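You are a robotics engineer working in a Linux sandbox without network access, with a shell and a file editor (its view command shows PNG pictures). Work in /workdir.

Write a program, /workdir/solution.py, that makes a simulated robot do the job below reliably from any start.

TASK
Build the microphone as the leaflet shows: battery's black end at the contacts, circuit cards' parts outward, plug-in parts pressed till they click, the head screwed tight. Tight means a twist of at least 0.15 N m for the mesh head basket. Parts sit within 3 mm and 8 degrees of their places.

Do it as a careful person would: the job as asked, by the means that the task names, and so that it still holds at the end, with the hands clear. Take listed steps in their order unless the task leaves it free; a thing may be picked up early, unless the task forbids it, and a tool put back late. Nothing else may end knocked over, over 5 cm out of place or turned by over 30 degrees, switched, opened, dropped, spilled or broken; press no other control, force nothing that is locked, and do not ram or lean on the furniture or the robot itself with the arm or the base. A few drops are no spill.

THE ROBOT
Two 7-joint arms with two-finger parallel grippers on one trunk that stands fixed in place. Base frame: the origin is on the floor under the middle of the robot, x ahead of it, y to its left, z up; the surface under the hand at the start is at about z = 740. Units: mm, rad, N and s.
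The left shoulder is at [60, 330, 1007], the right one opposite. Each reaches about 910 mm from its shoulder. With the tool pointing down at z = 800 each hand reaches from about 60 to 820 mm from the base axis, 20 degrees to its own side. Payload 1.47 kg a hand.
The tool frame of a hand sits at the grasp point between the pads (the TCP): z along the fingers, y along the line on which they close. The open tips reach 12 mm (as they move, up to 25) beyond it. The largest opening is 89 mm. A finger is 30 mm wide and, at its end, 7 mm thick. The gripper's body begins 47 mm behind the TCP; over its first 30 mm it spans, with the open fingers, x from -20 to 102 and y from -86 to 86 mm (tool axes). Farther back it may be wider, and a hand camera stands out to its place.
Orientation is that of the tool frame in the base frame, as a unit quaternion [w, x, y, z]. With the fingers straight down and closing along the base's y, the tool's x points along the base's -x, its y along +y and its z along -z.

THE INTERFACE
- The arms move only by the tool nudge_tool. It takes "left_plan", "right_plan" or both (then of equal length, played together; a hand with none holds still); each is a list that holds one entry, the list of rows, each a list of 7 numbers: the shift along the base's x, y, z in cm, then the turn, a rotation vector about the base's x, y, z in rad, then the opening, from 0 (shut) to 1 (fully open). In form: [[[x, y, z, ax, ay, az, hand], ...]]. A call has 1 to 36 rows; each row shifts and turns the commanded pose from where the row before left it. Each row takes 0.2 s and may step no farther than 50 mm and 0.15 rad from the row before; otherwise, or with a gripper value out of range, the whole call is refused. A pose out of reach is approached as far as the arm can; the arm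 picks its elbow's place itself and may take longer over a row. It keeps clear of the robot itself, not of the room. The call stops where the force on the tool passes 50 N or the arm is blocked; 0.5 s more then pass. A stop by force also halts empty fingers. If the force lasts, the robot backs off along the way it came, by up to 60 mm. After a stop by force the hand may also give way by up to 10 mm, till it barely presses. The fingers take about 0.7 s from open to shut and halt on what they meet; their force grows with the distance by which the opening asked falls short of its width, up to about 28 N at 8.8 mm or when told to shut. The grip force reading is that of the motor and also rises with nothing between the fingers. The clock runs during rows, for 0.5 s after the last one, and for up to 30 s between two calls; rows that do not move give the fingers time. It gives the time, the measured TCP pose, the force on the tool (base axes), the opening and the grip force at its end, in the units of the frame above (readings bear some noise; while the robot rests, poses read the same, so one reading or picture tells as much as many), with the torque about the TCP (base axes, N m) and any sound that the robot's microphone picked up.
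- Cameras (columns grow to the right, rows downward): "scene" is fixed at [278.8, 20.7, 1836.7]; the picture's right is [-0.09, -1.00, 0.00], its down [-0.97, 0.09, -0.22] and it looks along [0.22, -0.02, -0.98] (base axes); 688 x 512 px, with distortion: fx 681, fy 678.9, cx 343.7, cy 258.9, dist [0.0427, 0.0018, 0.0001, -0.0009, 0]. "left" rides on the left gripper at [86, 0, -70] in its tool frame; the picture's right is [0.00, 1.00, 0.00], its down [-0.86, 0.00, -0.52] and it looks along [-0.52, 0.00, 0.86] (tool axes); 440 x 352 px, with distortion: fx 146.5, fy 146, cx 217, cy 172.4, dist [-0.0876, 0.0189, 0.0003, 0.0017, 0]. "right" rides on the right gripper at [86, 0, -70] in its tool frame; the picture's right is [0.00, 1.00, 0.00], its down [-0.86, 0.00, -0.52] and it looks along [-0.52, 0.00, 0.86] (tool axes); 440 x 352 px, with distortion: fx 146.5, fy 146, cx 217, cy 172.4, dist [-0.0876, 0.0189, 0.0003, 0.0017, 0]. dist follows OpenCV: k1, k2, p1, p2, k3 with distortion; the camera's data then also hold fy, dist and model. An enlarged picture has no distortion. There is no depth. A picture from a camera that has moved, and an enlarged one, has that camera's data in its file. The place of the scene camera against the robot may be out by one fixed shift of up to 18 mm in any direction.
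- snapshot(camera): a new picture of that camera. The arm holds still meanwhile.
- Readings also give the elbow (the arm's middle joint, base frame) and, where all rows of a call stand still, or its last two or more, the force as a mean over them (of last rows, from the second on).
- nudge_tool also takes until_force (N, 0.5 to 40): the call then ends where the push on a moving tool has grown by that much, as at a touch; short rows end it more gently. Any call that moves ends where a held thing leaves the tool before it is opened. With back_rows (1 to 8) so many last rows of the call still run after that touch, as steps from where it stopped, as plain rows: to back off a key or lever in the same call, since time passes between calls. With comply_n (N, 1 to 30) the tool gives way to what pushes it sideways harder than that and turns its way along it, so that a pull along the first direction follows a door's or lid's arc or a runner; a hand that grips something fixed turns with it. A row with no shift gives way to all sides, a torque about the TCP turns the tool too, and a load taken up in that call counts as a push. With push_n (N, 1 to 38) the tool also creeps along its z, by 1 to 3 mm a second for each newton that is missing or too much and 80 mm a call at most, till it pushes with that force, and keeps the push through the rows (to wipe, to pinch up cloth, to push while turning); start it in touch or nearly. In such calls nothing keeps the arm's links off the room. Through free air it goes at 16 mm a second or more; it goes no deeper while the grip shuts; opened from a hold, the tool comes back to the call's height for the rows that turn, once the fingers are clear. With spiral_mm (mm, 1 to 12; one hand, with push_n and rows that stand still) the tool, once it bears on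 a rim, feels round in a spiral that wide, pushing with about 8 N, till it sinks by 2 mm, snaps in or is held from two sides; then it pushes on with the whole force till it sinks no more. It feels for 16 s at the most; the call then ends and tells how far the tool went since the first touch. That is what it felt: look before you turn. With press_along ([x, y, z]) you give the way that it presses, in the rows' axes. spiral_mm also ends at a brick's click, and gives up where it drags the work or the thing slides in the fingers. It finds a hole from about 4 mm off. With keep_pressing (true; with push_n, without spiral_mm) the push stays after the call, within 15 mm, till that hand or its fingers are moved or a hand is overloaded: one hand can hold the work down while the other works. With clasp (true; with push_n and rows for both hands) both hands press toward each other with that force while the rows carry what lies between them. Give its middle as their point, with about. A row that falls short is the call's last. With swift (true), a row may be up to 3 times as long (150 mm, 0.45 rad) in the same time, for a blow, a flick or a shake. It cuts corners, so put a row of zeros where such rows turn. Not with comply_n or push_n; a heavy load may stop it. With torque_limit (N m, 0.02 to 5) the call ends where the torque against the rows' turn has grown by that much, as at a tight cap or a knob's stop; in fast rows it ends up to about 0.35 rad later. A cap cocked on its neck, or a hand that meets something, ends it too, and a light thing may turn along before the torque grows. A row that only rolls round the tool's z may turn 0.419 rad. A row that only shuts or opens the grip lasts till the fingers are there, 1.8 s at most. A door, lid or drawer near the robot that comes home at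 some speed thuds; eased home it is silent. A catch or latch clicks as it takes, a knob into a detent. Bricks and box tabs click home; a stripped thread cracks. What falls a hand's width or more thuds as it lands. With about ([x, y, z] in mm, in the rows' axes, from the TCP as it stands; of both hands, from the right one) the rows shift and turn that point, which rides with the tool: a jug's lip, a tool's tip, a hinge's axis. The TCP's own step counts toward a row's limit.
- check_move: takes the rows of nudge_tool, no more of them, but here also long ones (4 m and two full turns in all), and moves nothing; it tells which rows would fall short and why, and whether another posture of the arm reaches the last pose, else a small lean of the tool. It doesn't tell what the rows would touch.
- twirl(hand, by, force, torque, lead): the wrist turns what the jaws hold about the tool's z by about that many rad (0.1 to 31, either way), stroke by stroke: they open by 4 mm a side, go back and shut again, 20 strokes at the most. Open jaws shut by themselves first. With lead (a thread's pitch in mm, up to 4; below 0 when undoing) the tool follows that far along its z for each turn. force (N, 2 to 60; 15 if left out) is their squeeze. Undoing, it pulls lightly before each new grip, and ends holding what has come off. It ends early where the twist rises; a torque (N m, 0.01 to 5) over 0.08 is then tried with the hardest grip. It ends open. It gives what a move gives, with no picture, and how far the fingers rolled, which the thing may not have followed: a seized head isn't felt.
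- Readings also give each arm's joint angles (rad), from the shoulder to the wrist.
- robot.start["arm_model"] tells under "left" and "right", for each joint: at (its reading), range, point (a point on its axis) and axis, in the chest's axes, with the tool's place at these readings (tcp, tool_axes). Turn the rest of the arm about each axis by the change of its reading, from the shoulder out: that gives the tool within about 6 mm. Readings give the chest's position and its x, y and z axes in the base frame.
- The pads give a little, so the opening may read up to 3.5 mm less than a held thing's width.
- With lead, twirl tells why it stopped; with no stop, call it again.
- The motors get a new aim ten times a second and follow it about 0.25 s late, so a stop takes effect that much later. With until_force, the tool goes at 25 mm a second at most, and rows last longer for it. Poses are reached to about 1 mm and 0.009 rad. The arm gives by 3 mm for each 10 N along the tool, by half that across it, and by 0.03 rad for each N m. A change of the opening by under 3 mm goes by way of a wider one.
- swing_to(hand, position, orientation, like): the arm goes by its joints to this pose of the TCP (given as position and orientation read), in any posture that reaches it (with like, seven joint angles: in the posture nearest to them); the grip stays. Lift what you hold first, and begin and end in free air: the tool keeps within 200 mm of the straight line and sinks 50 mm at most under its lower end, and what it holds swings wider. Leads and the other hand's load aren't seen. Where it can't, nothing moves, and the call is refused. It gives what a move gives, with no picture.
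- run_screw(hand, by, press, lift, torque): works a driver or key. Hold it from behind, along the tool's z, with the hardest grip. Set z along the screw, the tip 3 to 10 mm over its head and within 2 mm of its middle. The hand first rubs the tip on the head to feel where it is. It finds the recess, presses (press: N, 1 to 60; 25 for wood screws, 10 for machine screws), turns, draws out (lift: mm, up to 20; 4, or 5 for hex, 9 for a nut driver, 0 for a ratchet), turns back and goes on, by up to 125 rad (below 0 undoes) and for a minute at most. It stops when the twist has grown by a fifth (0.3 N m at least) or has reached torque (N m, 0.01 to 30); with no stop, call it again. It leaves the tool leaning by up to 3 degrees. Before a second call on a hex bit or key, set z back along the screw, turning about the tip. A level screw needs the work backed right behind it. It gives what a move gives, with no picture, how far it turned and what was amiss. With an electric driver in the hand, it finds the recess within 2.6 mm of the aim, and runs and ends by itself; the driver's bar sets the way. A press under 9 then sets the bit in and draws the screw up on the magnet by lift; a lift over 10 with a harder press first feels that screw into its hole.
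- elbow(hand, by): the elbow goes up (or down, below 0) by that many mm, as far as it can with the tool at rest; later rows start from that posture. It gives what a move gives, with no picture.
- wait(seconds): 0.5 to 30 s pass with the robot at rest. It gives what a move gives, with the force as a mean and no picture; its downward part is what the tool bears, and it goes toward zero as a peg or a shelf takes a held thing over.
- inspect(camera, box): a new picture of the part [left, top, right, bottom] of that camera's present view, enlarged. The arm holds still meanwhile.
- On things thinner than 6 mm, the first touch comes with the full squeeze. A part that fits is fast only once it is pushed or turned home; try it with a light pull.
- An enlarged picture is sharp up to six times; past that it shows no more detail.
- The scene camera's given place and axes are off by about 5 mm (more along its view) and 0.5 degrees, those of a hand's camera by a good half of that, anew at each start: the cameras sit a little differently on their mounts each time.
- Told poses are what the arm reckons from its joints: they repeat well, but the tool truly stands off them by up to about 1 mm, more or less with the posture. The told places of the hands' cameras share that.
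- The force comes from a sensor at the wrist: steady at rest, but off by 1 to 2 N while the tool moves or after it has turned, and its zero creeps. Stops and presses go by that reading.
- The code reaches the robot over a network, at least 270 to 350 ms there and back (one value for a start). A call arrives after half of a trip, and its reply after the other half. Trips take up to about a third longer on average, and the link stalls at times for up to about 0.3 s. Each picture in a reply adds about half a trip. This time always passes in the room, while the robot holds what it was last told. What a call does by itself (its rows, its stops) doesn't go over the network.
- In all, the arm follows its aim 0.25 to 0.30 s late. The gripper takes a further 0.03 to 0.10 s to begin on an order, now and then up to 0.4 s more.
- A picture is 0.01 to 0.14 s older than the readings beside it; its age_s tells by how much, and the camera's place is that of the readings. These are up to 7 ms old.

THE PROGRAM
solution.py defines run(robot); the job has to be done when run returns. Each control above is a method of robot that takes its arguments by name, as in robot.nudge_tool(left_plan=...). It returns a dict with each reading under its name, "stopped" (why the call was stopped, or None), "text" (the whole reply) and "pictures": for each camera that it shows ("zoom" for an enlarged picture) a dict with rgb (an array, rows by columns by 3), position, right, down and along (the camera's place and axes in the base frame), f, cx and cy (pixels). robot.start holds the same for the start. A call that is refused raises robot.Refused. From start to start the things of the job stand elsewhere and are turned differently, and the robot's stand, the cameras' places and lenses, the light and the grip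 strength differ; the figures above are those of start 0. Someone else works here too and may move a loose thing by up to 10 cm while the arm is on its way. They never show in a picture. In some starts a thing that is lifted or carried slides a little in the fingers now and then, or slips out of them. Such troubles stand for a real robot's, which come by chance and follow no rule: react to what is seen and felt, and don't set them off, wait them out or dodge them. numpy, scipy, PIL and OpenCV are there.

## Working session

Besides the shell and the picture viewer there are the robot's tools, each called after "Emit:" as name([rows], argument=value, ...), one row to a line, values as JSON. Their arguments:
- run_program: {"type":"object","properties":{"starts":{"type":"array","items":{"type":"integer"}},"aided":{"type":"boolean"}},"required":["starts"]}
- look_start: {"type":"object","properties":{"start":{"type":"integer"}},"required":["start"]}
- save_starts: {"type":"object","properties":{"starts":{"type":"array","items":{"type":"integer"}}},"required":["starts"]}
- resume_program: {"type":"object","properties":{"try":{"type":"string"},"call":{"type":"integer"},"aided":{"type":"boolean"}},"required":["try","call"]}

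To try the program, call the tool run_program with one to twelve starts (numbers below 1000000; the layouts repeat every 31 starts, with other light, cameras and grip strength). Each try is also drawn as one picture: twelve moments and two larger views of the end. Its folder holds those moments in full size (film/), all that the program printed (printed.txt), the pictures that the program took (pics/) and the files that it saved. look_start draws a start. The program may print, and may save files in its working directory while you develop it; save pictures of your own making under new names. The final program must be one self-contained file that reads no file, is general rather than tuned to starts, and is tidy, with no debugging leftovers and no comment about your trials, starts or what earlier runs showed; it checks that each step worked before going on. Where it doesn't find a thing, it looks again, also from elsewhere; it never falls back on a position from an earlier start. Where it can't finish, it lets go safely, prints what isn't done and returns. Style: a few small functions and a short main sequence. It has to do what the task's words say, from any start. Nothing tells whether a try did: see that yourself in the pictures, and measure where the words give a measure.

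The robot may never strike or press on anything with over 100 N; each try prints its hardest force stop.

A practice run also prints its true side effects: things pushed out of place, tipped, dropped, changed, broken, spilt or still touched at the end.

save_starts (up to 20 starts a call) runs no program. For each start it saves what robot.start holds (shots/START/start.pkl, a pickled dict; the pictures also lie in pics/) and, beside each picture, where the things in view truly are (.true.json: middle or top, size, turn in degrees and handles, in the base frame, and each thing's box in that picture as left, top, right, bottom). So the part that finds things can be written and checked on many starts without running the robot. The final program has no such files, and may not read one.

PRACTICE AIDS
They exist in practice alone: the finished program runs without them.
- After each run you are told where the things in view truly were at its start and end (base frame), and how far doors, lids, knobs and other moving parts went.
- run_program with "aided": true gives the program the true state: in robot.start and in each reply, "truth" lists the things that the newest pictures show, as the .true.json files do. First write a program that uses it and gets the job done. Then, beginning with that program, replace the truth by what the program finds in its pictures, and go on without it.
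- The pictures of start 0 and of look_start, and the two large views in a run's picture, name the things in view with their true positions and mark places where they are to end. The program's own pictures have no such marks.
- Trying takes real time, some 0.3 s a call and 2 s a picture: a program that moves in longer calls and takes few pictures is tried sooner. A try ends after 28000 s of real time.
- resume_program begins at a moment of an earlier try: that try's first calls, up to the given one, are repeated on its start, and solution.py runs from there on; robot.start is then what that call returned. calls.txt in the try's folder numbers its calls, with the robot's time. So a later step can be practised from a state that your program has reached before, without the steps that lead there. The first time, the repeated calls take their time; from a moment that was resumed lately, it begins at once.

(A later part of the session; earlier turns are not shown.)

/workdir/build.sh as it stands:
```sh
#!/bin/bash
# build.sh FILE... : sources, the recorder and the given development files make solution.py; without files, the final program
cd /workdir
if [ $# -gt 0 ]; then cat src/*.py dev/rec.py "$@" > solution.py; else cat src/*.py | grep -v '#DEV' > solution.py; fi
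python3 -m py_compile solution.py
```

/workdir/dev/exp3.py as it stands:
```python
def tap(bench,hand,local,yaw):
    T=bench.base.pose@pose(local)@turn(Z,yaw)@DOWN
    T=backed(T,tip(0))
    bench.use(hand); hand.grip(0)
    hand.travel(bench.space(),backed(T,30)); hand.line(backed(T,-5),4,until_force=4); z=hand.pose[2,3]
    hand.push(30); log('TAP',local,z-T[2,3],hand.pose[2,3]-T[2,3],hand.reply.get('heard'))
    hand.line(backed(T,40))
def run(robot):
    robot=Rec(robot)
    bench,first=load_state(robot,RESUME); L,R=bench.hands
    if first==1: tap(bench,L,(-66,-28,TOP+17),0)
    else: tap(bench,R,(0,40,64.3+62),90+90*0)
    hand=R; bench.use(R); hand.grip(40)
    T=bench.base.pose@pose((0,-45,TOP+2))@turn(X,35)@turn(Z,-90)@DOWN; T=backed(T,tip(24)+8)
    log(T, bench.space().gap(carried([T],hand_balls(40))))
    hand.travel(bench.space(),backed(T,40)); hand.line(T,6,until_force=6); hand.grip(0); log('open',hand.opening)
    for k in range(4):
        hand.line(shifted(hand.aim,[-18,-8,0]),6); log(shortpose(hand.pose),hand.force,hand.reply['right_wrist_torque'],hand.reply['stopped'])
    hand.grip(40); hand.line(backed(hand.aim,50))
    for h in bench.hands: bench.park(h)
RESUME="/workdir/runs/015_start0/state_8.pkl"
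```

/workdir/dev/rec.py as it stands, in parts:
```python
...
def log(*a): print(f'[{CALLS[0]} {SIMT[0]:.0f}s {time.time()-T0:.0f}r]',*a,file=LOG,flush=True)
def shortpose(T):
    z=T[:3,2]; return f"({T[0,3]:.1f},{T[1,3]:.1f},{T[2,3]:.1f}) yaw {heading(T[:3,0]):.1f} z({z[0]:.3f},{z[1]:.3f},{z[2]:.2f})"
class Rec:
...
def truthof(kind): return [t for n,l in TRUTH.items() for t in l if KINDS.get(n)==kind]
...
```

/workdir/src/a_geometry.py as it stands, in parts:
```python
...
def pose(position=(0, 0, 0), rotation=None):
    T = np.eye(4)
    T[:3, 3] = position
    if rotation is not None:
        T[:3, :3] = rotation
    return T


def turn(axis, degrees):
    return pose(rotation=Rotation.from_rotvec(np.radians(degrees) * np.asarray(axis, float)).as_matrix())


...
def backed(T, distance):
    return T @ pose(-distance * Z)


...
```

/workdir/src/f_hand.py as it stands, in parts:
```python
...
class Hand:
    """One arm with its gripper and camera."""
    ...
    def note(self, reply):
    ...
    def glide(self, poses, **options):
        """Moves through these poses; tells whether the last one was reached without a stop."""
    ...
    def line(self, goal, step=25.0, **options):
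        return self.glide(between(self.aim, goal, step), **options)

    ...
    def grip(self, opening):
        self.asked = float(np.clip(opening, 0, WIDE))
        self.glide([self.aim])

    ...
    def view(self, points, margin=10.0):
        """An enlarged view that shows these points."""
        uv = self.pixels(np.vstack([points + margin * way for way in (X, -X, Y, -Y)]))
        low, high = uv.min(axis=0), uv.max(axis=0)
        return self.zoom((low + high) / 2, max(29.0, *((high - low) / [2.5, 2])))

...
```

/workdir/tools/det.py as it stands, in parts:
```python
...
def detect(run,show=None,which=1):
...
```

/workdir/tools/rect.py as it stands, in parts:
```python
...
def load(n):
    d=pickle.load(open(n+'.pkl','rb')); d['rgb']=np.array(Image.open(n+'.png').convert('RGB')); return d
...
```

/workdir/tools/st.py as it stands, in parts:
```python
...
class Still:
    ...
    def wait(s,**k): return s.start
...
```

Emit:
resume_program(try="014_start0", call=114, aided=true)

```text
start 0: the program ran to its end; ended at 224 s after 19 calls; force stops 0; side effects: none; picture: runs/021_start0/film.png
truly, at the start (base frame, mm): microphone desk base middle [500.0, -10.0, 768.0], turned -90.0 degrees; rubber damping ring middle [308.0, 77.0, 754.0], turned 61.0 degrees; preamp circuit card middle [581.0, 250.0, 780.0], turned -90.0 degrees; preamp circuit card middle [581.0, 325.0, 780.0], turned -90.0 degrees; microphone body tube middle [644.0, 73.0, 785.0], turned -28.0 degrees; brass trim ring middle [485.0, -195.0, 765.0], turned -90.0 degrees; nine volt battery middle [343.0, 239.0, 758.0], turned -82.0 degrees; microphone frame middle [473.0, 184.0, 771.0], turned -78.0 degrees; capsule deck middle [504.0, 329.0, 758.0], turned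 -23.0 degrees; capsule saddle middle [643.0, 302.0, 761.0], turned 135.0 degrees; microphone capsule middle [349.0, 0.0, 754.0], turned -88.0 degrees; mesh head basket middle [625.0, -208.0, 785.0], turned 132.0 degrees; battery cover middle [308.0, 369.0, 759.0], turned -52.0 degrees; gain knob middle [386.0, 154.0, 758.0], turned -176.0 degrees; mute button cap middle [297.0, 0.0, 747.0], turned -103.0 degrees; pop filter middle [545.0, -330.0, 850.0], turned -90.0 degrees
truly, at the end (base frame, mm): microphone desk base middle [456.0, -27.0, 768.0], turned -84.0 degrees; rubber damping ring middle [308.0, 77.0, 753.0], turned 61.0 degrees; preamp circuit card middle [581.0, 250.0, 780.0], turned -90.0 degrees; preamp circuit card middle [581.0, 325.0, 780.0], turned -90.0 degrees; microphone body tube middle [644.0, 73.0, 785.0], turned -28.0 degrees; brass trim ring middle [485.0, -195.0, 765.0], turned -90.0 degrees; nine volt battery middle [426.0, 36.0, 782.0], turned -84.0 degrees; microphone frame middle [473.0, 184.0, 771.0], turned -78.0 degrees; capsule deck middle [504.0, 329.0, 758.0], turned -23.0 degrees; capsule saddle middle [643.0, 302.0, 761.0], turned 135.0 degrees; microphone capsule middle [348.0, 0.0, 754.0], turned -88.0 degrees; mesh head basket middle [625.0, -208.0, 785.0], turned 132.0 degrees; battery cover middle [308.0, 369.0, 759.0], turned -52.0 degrees; gain knob middle [386.0, 154.0, 758.0], turned -176.0 degrees; mute button cap middle [297.0, 0.0, 747.0], turned -103.0 degrees; pop filter middle [545.0, -330.0, 850.0], turned -90.0 degrees
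```

```bash
cd /workdir && cut -c1-300 runs/021_start0/log.txt | grep -v "arrive miss\|^left_\|  went\|  route" | head -120; sed -i 's#^RESUME=.*#RESUME="/workdir/runs/015_start0/state_8.pkl"#' dev/exp3.py; ./build.sh dev/exp3.py
```

```text
[119 188s 192r]     nudge_tool {'until_force': 4} {'stopped': 'stopped in row 9 (left hand): the force on the tool changed by as much as was asked; the c'}
[120 191s 197r]    push 30 {}  [-10.7   6.9  28.7]
[120 191s 197r] TAP (-66, -28, 41.0) 0.5473808329131771 0.5473808329131771 None
[123 199s 209r] [[  0.82  -0.01   0.57 436.43]
 [ -0.01  -1.    -0.   -10.2 ]
 [  0.57  -0.    -0.82 800.86]
 [  0.     0.     0.     1.  ]] [1.63]
[126 209s 221r] open 24.0
[127 211s 226r] (423.4,-16.0,802.1) yaw -0.6 z(0.581,0.006,-0.81) [ 8.5  3.5 -0.1] [-0.04, -0.13, 0.2] None
[128 212s 231r] (405.5,-23.9,802.2) yaw -0.8 z(0.579,0.005,-0.82) [ 7.9  4.2 -0.4] [-0.02, -0.06, 0.03] None
[129 214s 237r] (388.5,-31.4,802.2) yaw -1.0 z(0.581,0.006,-0.81) [10.1  4.6 -0.3] [0.13, -0.11, 0.13] None
[130 216s 240r]     nudge_tool {} {'stopped': 'stopped in row 4 (right hand): the held thing left the tool; the commanded pose is now the'}
[130 216s 240r] (373.1,-38.2,801.3) yaw -1.1 z(0.576,0.001,-0.82) [0.  0.4 0.3] [-0.02, -0.03, -0.03] stopped in row 4 (right hand): the held thing left the tool; the commanded pose is now the measured one
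```

Emit:
resume_program(try="015_start0", call=326, aided=true)

```text
start 0: the program ran to its end; ended at 588 s after 18 calls; force stops 0; side effects: none; picture: runs/022_start0/film.png
truly, at the start (base frame, mm): microphone desk base middle [500.0, -10.0, 768.0], turned -90.0 degrees; rubber damping ring middle [308.0, 77.0, 754.0], turned 61.0 degrees; preamp circuit card middle [581.0, 250.0, 780.0], turned -90.0 degrees; preamp circuit card middle [581.0, 325.0, 780.0], turned -90.0 degrees; microphone body tube middle [644.0, 73.0, 785.0], turned -28.0 degrees; brass trim ring middle [485.0, -195.0, 765.0], turned -90.0 degrees; nine volt battery middle [343.0, 239.0, 758.0], turned -82.0 degrees; microphone frame middle [473.0, 184.0, 771.0], turned -78.0 degrees; capsule deck middle [504.0, 329.0, 758.0], turned -23.0 degrees; capsule saddle middle [643.0, 302.0, 761.0], turned 135.0 degrees; microphone capsule middle [349.0, 0.0, 754.0], turned -88.0 degrees; mesh head basket middle [625.0, -208.0, 785.0], turned 132.0 degrees; battery cover middle [308.0, 369.0, 759.0], turned -52.0 degrees; gain knob middle [386.0, 154.0, 758.0], turned -176.0 degrees; mute button cap middle [297.0, 0.0, 747.0], turned -103.0 degrees; pop filter middle [545.0, -330.0, 850.0], turned -90.0 degrees
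truly, at the end (base frame, mm): microphone desk base middle [465.0, -23.0, 768.0], turned -85.0 degrees; rubber damping ring middle [505.0, -19.0, 780.0], turned 106.0 degrees; preamp circuit card middle [497.0, -20.0, 844.0], turned -85.0 degrees; preamp circuit card middle [512.0, -19.0, 844.0], turned 95.0 degrees; microphone body tube middle [644.0, 73.0, 785.0], turned -28.0 degrees; brass trim ring middle [485.0, -195.0, 765.0], turned -90.0 degrees; nine volt battery middle [435.0, 40.0, 782.0], turned -85.0 degrees; microphone frame middle [505.0, -20.0, 831.0], turned 95.0 degrees; capsule deck middle [504.0, 329.0, 758.0], turned -23.0 degrees; capsule saddle middle [643.0, 302.0, 761.0], turned 135.0 degrees; microphone capsule middle [349.0, 0.0, 754.0], turned -88.0 degrees; mesh head basket middle [625.0, -208.0, 785.0], turned 132.0 degrees; battery cover middle [434.0, 40.0, 785.0], turned 94.0 degrees; gain knob middle [423.0, -93.0, 785.0], turned -52.0 degrees; mute button cap middle [476.0, -89.0, 783.0], turned -86.0 degrees; pop filter middle [545.0, -330.0, 850.0], turned -90.0 degrees
```

```bash
cd /workdir && cut -c1-300 runs/022_start0/log.txt | grep -v "arrive miss\|^left_\|  went\|  route" | head -120
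```

```text
[331 557s 244r]     nudge_tool {'until_force': 4} {'stopped': 'stopped in row 9 (right hand): the force on the tool changed by as much as was asked; the '}
[332 560s 250r]    push 30 {}  [ -9.3 -10.2  29.6]
[332 560s 250r] TAP (0, 40, 126.3) -0.0735692700789059 -0.5735692700789059 None
[334 562s 253r] [[  0.82  -0.     0.58 436.76]
 [ -0.    -1.    -0.    -9.91]
 [  0.58   0.    -0.82 801.11]
 [  0.     0.     0.     1.  ]] [1.63]
[337 573s 263r] open 24.0
[338 575s 268r] (425.2,-15.6,802.3) yaw -0.0 z(0.588,0.002,-0.81) [10.5  4.2  0. ] [0.07, -0.11, 0.22] None
[339 576s 272r] (407.4,-23.4,802.5) yaw -0.3 z(0.586,0.007,-0.81) [10.1  4.1  0.1] [0.1, -0.13, 0.13] None
[340 578s 277r]     nudge_tool {} {'stopped': 'stopped in row 4 (right hand): the held thing left the tool; the commanded pose is now the'}
[340 578s 277r] (383.4,-32.7,801.2) yaw -0.0 z(0.578,0.002,-0.82) [ 0.  -0.2  0.7] [0.01, -0.01, -0.01] stopped in row 4 (right hand): the held thing left the tool; the commanded pose is now the measured one
[341 580s 279r] (365.6,-40.5,801.4) yaw -0.0 z(0.579,0.002,-0.82) [ 0.4 -0.2 -0.3] [0.03, 0.03, 0.02] None
```

```bash
cd /workdir && export OMP_NUM_THREADS=1 OPENBLAS_NUM_THREADS=1 && mkdir -p worlds && cat > tools/mkworld.py <<'E'
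__name__='x'
exec(open('/workdir/tools/det.py').read())
for a in sys.argv[1:]:
    b,hv=detect('runs/'+a,f'view/d{a}.png'); n=int(a.split('start')[1])%31
    pickle.dump(dict(base=b.base.pose,mat=b.mat,leaflet=b.leaflet.pose,loose=[p.pose for p in b.loose]),open(f'worlds/{n}.pkl','wb'))
E
(python3 tools/mkworld.py 012_start{64,65,67,68,69,71,73} 014_start0 > /tmp/d1 2>&1 & python3 tools/mkworld.py 012_start{72,74,75,76,79} 011_start46 014_start4 > /tmp/d2 2>&1; wait); cat /tmp/d1 /tmp/d2 | cut -c1-400
```

```text
2 survey battery 0.73 (BAD e5 t1) rubber ring 0.82 (BAD e7 t0) mute cap 0.88 gain knob 0.56 battery cover 0.80 (BAD e5 t1) frame 0.43 (BAD e5 t0) tube 0.73 (BAD e5 t0) deck 0.75 (BAD e5 t0) saddle 0.86 (BAD e5 t0) capsule 0.57 basket 0.45 40s
3 survey battery 0.67 (BAD e3 t9) rubber ring 0.79 mute cap 0.89 (BAD e5 t1) gain knob 0.79 (BAD e7 t1) battery cover 0.81 (BAD e6 t8) frame 0.70 tube 0.47 (BAD e5 t0) deck 0.80 (BAD e4 t1) saddle 0.83 (BAD e4 t0) capsule 0.69 basket 0.58 47s
5 survey battery 0.71 rubber ring 0.75 mute cap 0.89 gain knob 0.65 battery cover 0.97 (BAD e6 t1) frame 0.47 (BAD e6 t0) tube 0.72 deck 0.73 (BAD e5 t1) saddle 0.84 capsule 0.62 basket 0.39 38s
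6 survey battery 0.54 (BAD e6 t2) rubber ring 0.74 mute cap 0.78 gain knob 0.72 battery cover 0.79 (BAD e7 t0) frame 0.77 (BAD e6 t-1) tube 0.53 (BAD e7 t0) deck 0.83 (BAD e7 t178) saddle 0.73 capsule 0.46 (BAD e5 t3) basket 0.46 (BAD e7 t2) 38s
7 survey battery 0.65 (BAD e9 t1) rubber ring 0.76 (BAD e4 t0) mute cap 0.92 (BAD e6 t1) gain knob 0.61 (BAD e7 t1) battery cover 0.78 (BAD e5 t-1) frame 0.72 (BAD e11 t0) tube 0.44 deck 0.75 (BAD e5 t0) saddle 0.78 (BAD e4 t1) capsule 0.53 (BAD e7 t-3) basket 0.53 (BAD e12 t0) 37s
9 survey battery 0.67 rubber ring 0.84 mute cap 0.80 gain knob 0.62 battery cover 0.82 frame 0.74 (BAD e5 t0) tube 0.58 deck 0.75 saddle 0.64 capsule 0.61 basket 0.31 (BAD e7 t1) 42s
11 survey battery 0.51 rubber ring 0.80 mute cap 0.87 (BAD e1 t9) gain knob 0.82 battery cover 0.83 (BAD e7 t6) frame 0.58 (BAD e4 t2) tube 0.52 (BAD e5 t-0) deck 0.74 (BAD e3 t9) saddle 0.60 capsule 0.63 basket 0.38 41s
0 survey battery 0.64 rubber ring 0.74 mute cap 0.74 gain knob 0.59 battery cover 0.66 frame 0.36 tube 0.55 deck 0.59 (BAD e1 t10) saddle 0.77 capsule 0.53 basket 0.44 47s
10 survey battery 0.42 rubber ring 0.82 mute cap 0.75 (BAD e8 t0) gain knob 0.83 (BAD e5 t0) battery cover 0.82 frame 0.55 tube 0.52 (BAD e6 t0) deck 0.67 saddle 0.84 capsule 0.66 (BAD e204 t-91) basket 0.12 (BAD e8 t3) 44s
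12 survey battery 0.61 (BAD e4 t0) rubber ring 0.77 (BAD e4 t-0) mute cap 0.87 (BAD e5 t0) gain knob 0.69 battery cover 0.91 frame 0.62 (BAD e9 t0) tube 0.58 (BAD e6 t-0) deck 0.70 saddle 0.75 capsule 0.56 (BAD e5 t-6) basket 0.31 39s
13 survey battery 0.67 (BAD e7 t0) rubber ring 0.82 (BAD e7 t0) mute cap 0.83 (BAD e7 t0) gain knob 0.64 (BAD e3 t7) battery cover 0.87 (BAD e9 t0) frame 0.65 tube 0.55 (BAD e8 t-0) deck 0.67 (BAD e6 t0) saddle 0.81 (BAD e6 t0) capsule 0.49 basket 0.41 (BAD e8 t1) 38s
14 survey battery 0.62 (BAD e3 t12) rubber ring 0.75 mute cap 0.88 gain knob 0.80 (BAD e1 t7) battery cover 0.73 frame 0.71 (BAD e7 t1) tube 0.73 (BAD e4 t-0) deck 0.76 (BAD e5 t1) saddle 0.79 (BAD e5 t0) capsule 0.50 basket 0.52 (BAD e5 t-1) 36s
17 survey battery 0.67 (BAD e5 t2) rubber ring 0.80 mute cap 0.52 (BAD e5 t0) gain knob 0.69 battery cover 0.87 (BAD e5 t2) frame 0.64 tube 0.57 deck 0.72 saddle 0.87 capsule 0.65 basket 0.28 (BAD e8 t0) 44s
15 survey battery 0.64 (BAD e6 t10) rubber ring 0.75 (BAD e7 t4) mute cap 0.87 (BAD e4 t9) gain knob 0.64 battery cover 0.82 (BAD e8 t1) frame 0.58 (BAD e10 t1) tube 0.58 (BAD e8 t1) deck 0.69 (BAD e7 t1) saddle 0.63 (BAD e9 t-0) capsule 0.66 (BAD e671 t-86) basket 0.46 (BAD e10 t4) 41s
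4 survey battery 0.52 (BAD e3 t8) rubber ring 0.80 mute cap 0.81 gain knob 0.52 (BAD e0 t179) battery cover 0.90 frame 0.51 (BAD e4 t2) tube 0.68 deck 0.83 saddle 0.82 capsule 0.63 basket 0.35 (BAD e6 t0) 48s
```

```bash
cd /workdir && cat > dev/exp4.py <<'E'
def run(robot):
    robot=Rec(robot)
    st=pickle.load(open('/workdir/runs/020_start0/state_13.pkl','rb')); now=robot.start; robot.start=st['start']
    h=Hand(robot,'right'); h.note(robot.wait(seconds=0.5)); h.aim=h.pose; h.asked=66
    def tq(tag):
        r=h.reply; log(tag,shortpose(h.pose),r['right_wrist_torque'],h.force,h.opening,r['right_finger_force'],r['stopped'])
    def tr():
        h.view(h.pose[None,:3,3],60); log('     ',[(t['centre'],t['yaw']) for k in('basket','base') for t in truthof(k)])
    def stroke(step,n,**o): h.glide([h.aim@turn(Z,np.degrees(step*k)) for k in range(1,n+1)],**o)
    tq('open'); tr(); h.grip(0); tq('shut')
    stroke(-0.1,10); tq('undo'); tr()
    stroke(0.03,36,torque_limit=0.25); tq('slow .25'); tr()
    h.grip(66); tq('open'); h.grip(0); tq('shut'); stroke(-0.1,10); tq('undo'); tr()
    stroke(0.14,14,torque_limit=0.2); tq('fast .2'); tr()
    h.grip(66); tq('open'); h.grip(0); tq('shut')
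    for k in range(4): stroke(0.03,6); tq('force')
    tr(); h.grip(66); tq('open'); h.line(backed(h.aim,70))
E
./build.sh dev/exp4.py
```

```text
(no output)
```

Emit:
resume_program(try="020_start0", call=521, aided=true)

```text
start 0: the program ran to its end; ended at 997 s after 22 calls; force stops 0; side effects: none; picture: runs/023_start0/film.png
truly, at the start (base frame, mm): microphone desk base middle [500.0, -10.0, 768.0], turned -90.0 degrees; rubber damping ring middle [308.0, 77.0, 754.0], turned 61.0 degrees; preamp circuit card middle [581.0, 250.0, 780.0], turned -90.0 degrees; preamp circuit card middle [581.0, 325.0, 780.0], turned -90.0 degrees; microphone body tube middle [644.0, 73.0, 785.0], turned -28.0 degrees; brass trim ring middle [485.0, -195.0, 765.0], turned -90.0 degrees; nine volt battery middle [343.0, 239.0, 758.0], turned -82.0 degrees; microphone frame middle [473.0, 184.0, 771.0], turned -78.0 degrees; capsule deck middle [504.0, 329.0, 758.0], turned -23.0 degrees; capsule saddle middle [643.0, 302.0, 761.0], turned 135.0 degrees; microphone capsule middle [349.0, 0.0, 754.0], turned -88.0 degrees; mesh head basket middle [625.0, -208.0, 785.0], turned 132.0 degrees; battery cover middle [308.0, 369.0, 759.0], turned -52.0 degrees; gain knob middle [386.0, 154.0, 758.0], turned -176.0 degrees; mute button cap middle [297.0, 0.0, 747.0], turned -103.0 degrees; pop filter middle [545.0, -330.0, 850.0], turned -90.0 degrees
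truly, at the end (base frame, mm): microphone desk base middle [501.0, -10.0, 768.0], turned -90.0 degrees; rubber damping ring middle [540.0, -10.0, 780.0], turned 100.0 degrees; microphone body tube middle [541.0, -10.0, 843.0], turned -29.0 degrees; brass trim ring middle [541.0, -11.0, 887.0], turned 15.0 degrees; microphone frame middle [541.0, -10.0, 831.0], turned 90.0 degrees; capsule deck middle [541.0, -10.0, 889.0], turned -91.0 degrees; mesh head basket middle [541.0, -10.0, 928.0], turned 170.0 degrees; battery cover middle [476.0, 56.0, 785.0], turned 89.0 degrees; gain knob middle [453.0, -76.0, 785.0], turned -57.0 degrees; mute button cap middle [506.0, -76.0, 783.0], turned -91.0 degrees; pop filter middle [545.0, -330.0, 850.0], turned -90.0 degrees; microphone kit board middle [480.0, -10.0, 754.0], turned -90.0 degrees; microphone leaflet middle [813.0, 69.0, 873.0], turned -85.0 degrees
```

```bash
cd /workdir && cut -c1-260 runs/023_start0/log.txt
```

```text
[1 958s 143r] open (541.5,-11.6,939.4) yaw 74.5 z(-0.003,0.008,-1.00) [0.0, -0.02, 0.03] [-0.2  0.  -0.3] 64.5 0.0 None
[2 958s 143r]       [([541.0, -10.0, 928.0], 177.0), ([501.0, -10.0, 768.0], -90.0)]
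[3 961s 147r] shut (541.5,-11.6,939.5) yaw 74.5 z(-0.000,0.007,-1.00) [0.03, 0.01, 0.02] [-0.1  0.  -0.2] 50.1 27.6 None
[4 964s 153r] undo (542.0,-11.1,939.8) yaw 131.8 z(-0.005,0.004,-1.00) [-0.02, 0.02, 0.04] [ 2.6  0.8 -0.5] 50.1 27.6 None
[5 964s 154r]       [([540.0, -10.0, 928.0], -126.0), ([501.0, -10.0, 768.0], -90.0)]
[6 972s 170r]     nudge_tool {'torque_limit': 0.25} {'stopped': 'stopped in row 31 (right hand): the torque grew by the amount asked; the commanded pose is'}
[6 972s 170r] slow .25 (541.5,-11.3,939.6) yaw 79.4 z(-0.004,0.007,-1.00) [0.02, -0.07, -0.23] [-0.5  0.5  0.5] 50.1 27.6 stopped in row 31 (right hand): the torque grew by the amount asked; the commanded pose is now the measured one
[7 972s 171r]       [([541.0, -10.0, 928.0], -178.0), ([501.0, -10.0, 768.0], -90.0)]
[8 974s 173r] open (541.2,-11.5,939.4) yaw 80.0 z(-0.004,0.007,-1.00) [0.03, -0.05, -0.02] [-0.2 -0.1  0.2] 66.3 0.1 None
[9 976s 176r] shut (541.3,-11.6,939.4) yaw 80.0 z(-0.004,0.007,-1.00) [0.0, -0.01, -0.03] [0.1 0.2 0.4] 50.1 27.2 None
[10 979s 181r] undo (542.0,-11.3,939.8) yaw 137.2 z(-0.005,0.004,-1.00) [0.02, -0.03, -0.03] [ 2.2  0.9 -0.1] 50.1 28.0 None
[11 979s 182r]       [([540.0, -10.0, 928.0], -120.0), ([501.0, -10.0, 768.0], -90.0)]
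[12 982s 187r]     nudge_tool {'torque_limit': 0.2} {'stopped': 'stopped in row 9 (right hand): the torque grew by the amount asked; the commanded pose is '}
[12 982s 187r] fast .2 (541.4,-11.3,939.4) yaw 80.6 z(-0.001,0.007,-1.00) [0.07, -0.06, -0.28] [-0.2  0.6  0.3] 50.1 27.0 stopped in row 9 (right hand): the torque grew by the amount asked; the commanded pose is now the measured one
[13 982s 188r]       [([541.0, -10.0, 928.0], -177.0), ([500.0, -10.0, 768.0], -90.0)]
[14 983s 190r] open (541.4,-11.3,939.4) yaw 81.1 z(-0.001,0.007,-1.00) [0.04, -0.01, -0.03] [ 0.1 -0.1  0.3] 66.3 0.2 None
[15 985s 192r] shut (541.4,-11.3,939.5) yaw 81.1 z(-0.001,0.007,-1.00) [0.03, -0.05, -0.03] [-0.2  0.   0.3] 50.1 27.7 None
[16 987s 197r] force (541.3,-10.9,939.4) yaw 71.7 z(-0.001,0.009,-1.00) [0.02, -0.08, 0.52] [0.6 0.  0.1] 50.1 28.4 None
[17 989s 200r] force (541.0,-11.4,939.4) yaw 61.6 z(0.000,0.007,-1.00) [0.06, -0.12, 0.59] [-0.5 -0.7  0.4] 50.7 27.8 None
[18 991s 204r] force (540.6,-11.9,939.7) yaw 50.6 z(-0.002,0.008,-1.00) [0.02, -0.09, 0.3] [-2.3 -1.4  0.5] 51.3 27.9 None
[19 993s 207r] force (540.7,-11.4,939.8) yaw 40.7 z(-0.003,0.007,-1.00) [0.15, -0.1, 0.55] [-3.3 -1.3  0.8] 50.1 27.8 None
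[20 993s 208r]       [([541.0, -10.0, 928.0], 170.0), ([501.0, -10.0, 768.0], -90.0)]
[21 995s 210r] open (541.8,-11.6,939.7) yaw 39.7 z(-0.003,0.008,-1.00) [0.06, -0.07, -0.05] [-0.2 -0.3  0.6] 66.3 0.0 None
```

```bash
cd /workdir && ls -la . src dev tools worlds && wc -l src/* && cat build.sh
```

```text
.:
total 152
drwxr-xr-x 13 agent agent  4096 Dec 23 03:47 .
drwxr-xr-x 22 root  root   4096 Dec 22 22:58 ..
drwx------  3 agent agent  4096 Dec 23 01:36 .config
drwxr-xr-x  2 agent agent  4096 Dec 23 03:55 __pycache__
-rwxr-xr-x  1 agent agent   303 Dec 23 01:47 build.sh
drwxr-xr-x  2 agent agent  4096 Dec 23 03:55 dev
-rw-r--r--  1 agent agent     0 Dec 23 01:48 log.txt
drwxr-xr-x  2 agent agent  4096 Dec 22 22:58 pics
drwxr-xr-x 50 agent agent  4096 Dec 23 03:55 runs
drwxr-xr-x 22 agent agent  4096 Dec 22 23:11 shots
-rw-r--r--  1 agent agent 97402 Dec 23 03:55 solution.py
drwxr-xr-x  2 agent agent  4096 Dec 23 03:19 src
drwxr-xr-x  3 agent agent  4096 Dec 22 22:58 start0
drwxr-xr-x  2 agent agent  4096 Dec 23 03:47 tools
drwxr-xr-x  2 agent agent  4096 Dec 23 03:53 view
drwxr-xr-x  2 agent agent  4096 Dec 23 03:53 worlds

dev:
total 64
drwxr-xr-x  2 agent agent 4096 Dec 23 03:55 .
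drwxr-xr-x 13 agent agent 4096 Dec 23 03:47 ..
-rw-r--r--  1 agent agent 1831 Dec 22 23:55 collect.py
-rw-r--r--  1 agent agent  349 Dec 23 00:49 collect2.py
-rw-r--r--  1 agent agent 5485 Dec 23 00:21 exp1.py
-rw-r--r--  1 agent agent  720 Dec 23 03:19 exp2.py
-rw-r--r--  1 agent agent 1159 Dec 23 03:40 exp3.py
-rw-r--r--  1 agent agent 1056 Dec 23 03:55 exp4.py
-rw-r--r--  1 agent agent 1586 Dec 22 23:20 grip.py
-rw-r--r--  1 agent agent 4232 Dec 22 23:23 lib0.py
-rw-r--r--  1 agent agent 4744 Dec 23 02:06 rec.py
-rw-r--r--  1 agent agent 3116 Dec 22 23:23 studio.py
-rw-r--r--  1 agent agent 1389 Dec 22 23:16 tour.py

src:
total 116
drwxr-xr-x  2 agent agent  4096 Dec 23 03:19 .
drwxr-xr-x 13 agent agent  4096 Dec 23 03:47 ..
-rw-r--r--  1 agent agent  9866 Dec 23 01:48 a_geometry.py
-rw-r--r--  1 agent agent  8923 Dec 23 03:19 b_shapes.py
-rw-r--r--  1 agent agent 10396 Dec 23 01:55 c_fit.py
-rw-r--r--  1 agent agent 14570 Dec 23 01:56 d_find.py
-rw-r--r--  1 agent agent  6383 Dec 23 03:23 e_arm.py
-rw-r--r--  1 agent agent 13634 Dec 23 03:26 f_hand.py
-rw-r--r--  1 agent agent  8060 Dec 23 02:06 g_plan.py
-rw-r--r--  1 agent agent 10366 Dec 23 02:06 h_bench.py
-rw-r--r--  1 agent agent  9404 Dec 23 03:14 i_job.py

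tools:
total 52
drwxr-xr-x  2 agent agent 4096 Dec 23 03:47 .
drwxr-xr-x 13 agent agent 4096 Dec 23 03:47 ..
-rw-r--r--  1 agent agent 1559 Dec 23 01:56 det.py
-rw-r--r--  1 agent agent  203 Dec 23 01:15 detall.sh
-rw-r--r--  1 agent agent  898 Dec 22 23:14 lay.py
-rw-r--r--  1 agent agent 4463 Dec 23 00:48 lib.py
-rw-r--r--  1 agent agent  288 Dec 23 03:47 mkworld.py
-rw-r--r--  1 agent agent  684 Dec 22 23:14 mont.py
-rw-r--r--  1 agent agent 1361 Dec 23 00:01 parts.py
-rw-r--r--  1 agent agent 1860 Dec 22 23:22 rect.py
-rw-r--r--  1 agent agent  273 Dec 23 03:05 st.py
-rw-r--r--  1 agent agent 1209 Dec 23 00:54 surv.py

worlds:
total 68
drwxr-xr-x  2 agent agent 4096 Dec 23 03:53 .
drwxr-xr-x 13 agent agent 4096 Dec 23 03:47 ..
-rw-r--r--  1 agent agent 3037 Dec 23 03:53 0.pkl
-rw-r--r--  1 agent agent 3037 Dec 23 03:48 10.pkl
-rw-r--r--  1 agent agent 3037 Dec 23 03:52 11.pkl
-rw-r--r--  1 agent agent 3037 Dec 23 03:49 12.pkl
-rw-r--r--  1 agent agent 3037 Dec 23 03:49 13.pkl
-rw-r--r--  1 agent agent 3037 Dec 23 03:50 14.pkl
-rw-r--r--  1 agent agent 3037 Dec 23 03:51 15.pkl
-rw-r--r--  1 agent agent 3037 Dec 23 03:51 17.pkl
-rw-r--r--  1 agent agent 3037 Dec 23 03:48 2.pkl
-rw-r--r--  1 agent agent 3037 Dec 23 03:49 3.pkl
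-rw-r--r--  1 agent agent 3037 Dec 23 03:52 4.pkl
-rw-r--r--  1 agent agent 3037 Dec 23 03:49 5.pkl
-rw-r--r--  1 agent agent 3037 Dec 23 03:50 6.pkl
-rw-r--r--  1 agent agent 3037 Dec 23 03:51 7.pkl
-rw-r--r--  1 agent agent 3037 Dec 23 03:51 9.pkl
  242 src/a_geometry.py
  164 src/b_shapes.py
  187 src/c_fit.py
  273 src/d_find.py
  126 src/e_arm.py
  261 src/f_hand.py
  144 src/g_plan.py
  195 src/h_bench.py
  178 src/i_job.py
 1770 total
#!/bin/bash
# build.sh FILE... : sources, the recorder and the given development files make solution.py; without files, the final program
cd /workdir
if [ $# -gt 0 ]; then cat src/*.py dev/rec.py "$@" > solution.py; else cat src/*.py | grep -v '#DEV' > solution.py; fi
python3 -m py_compile solution.py
```

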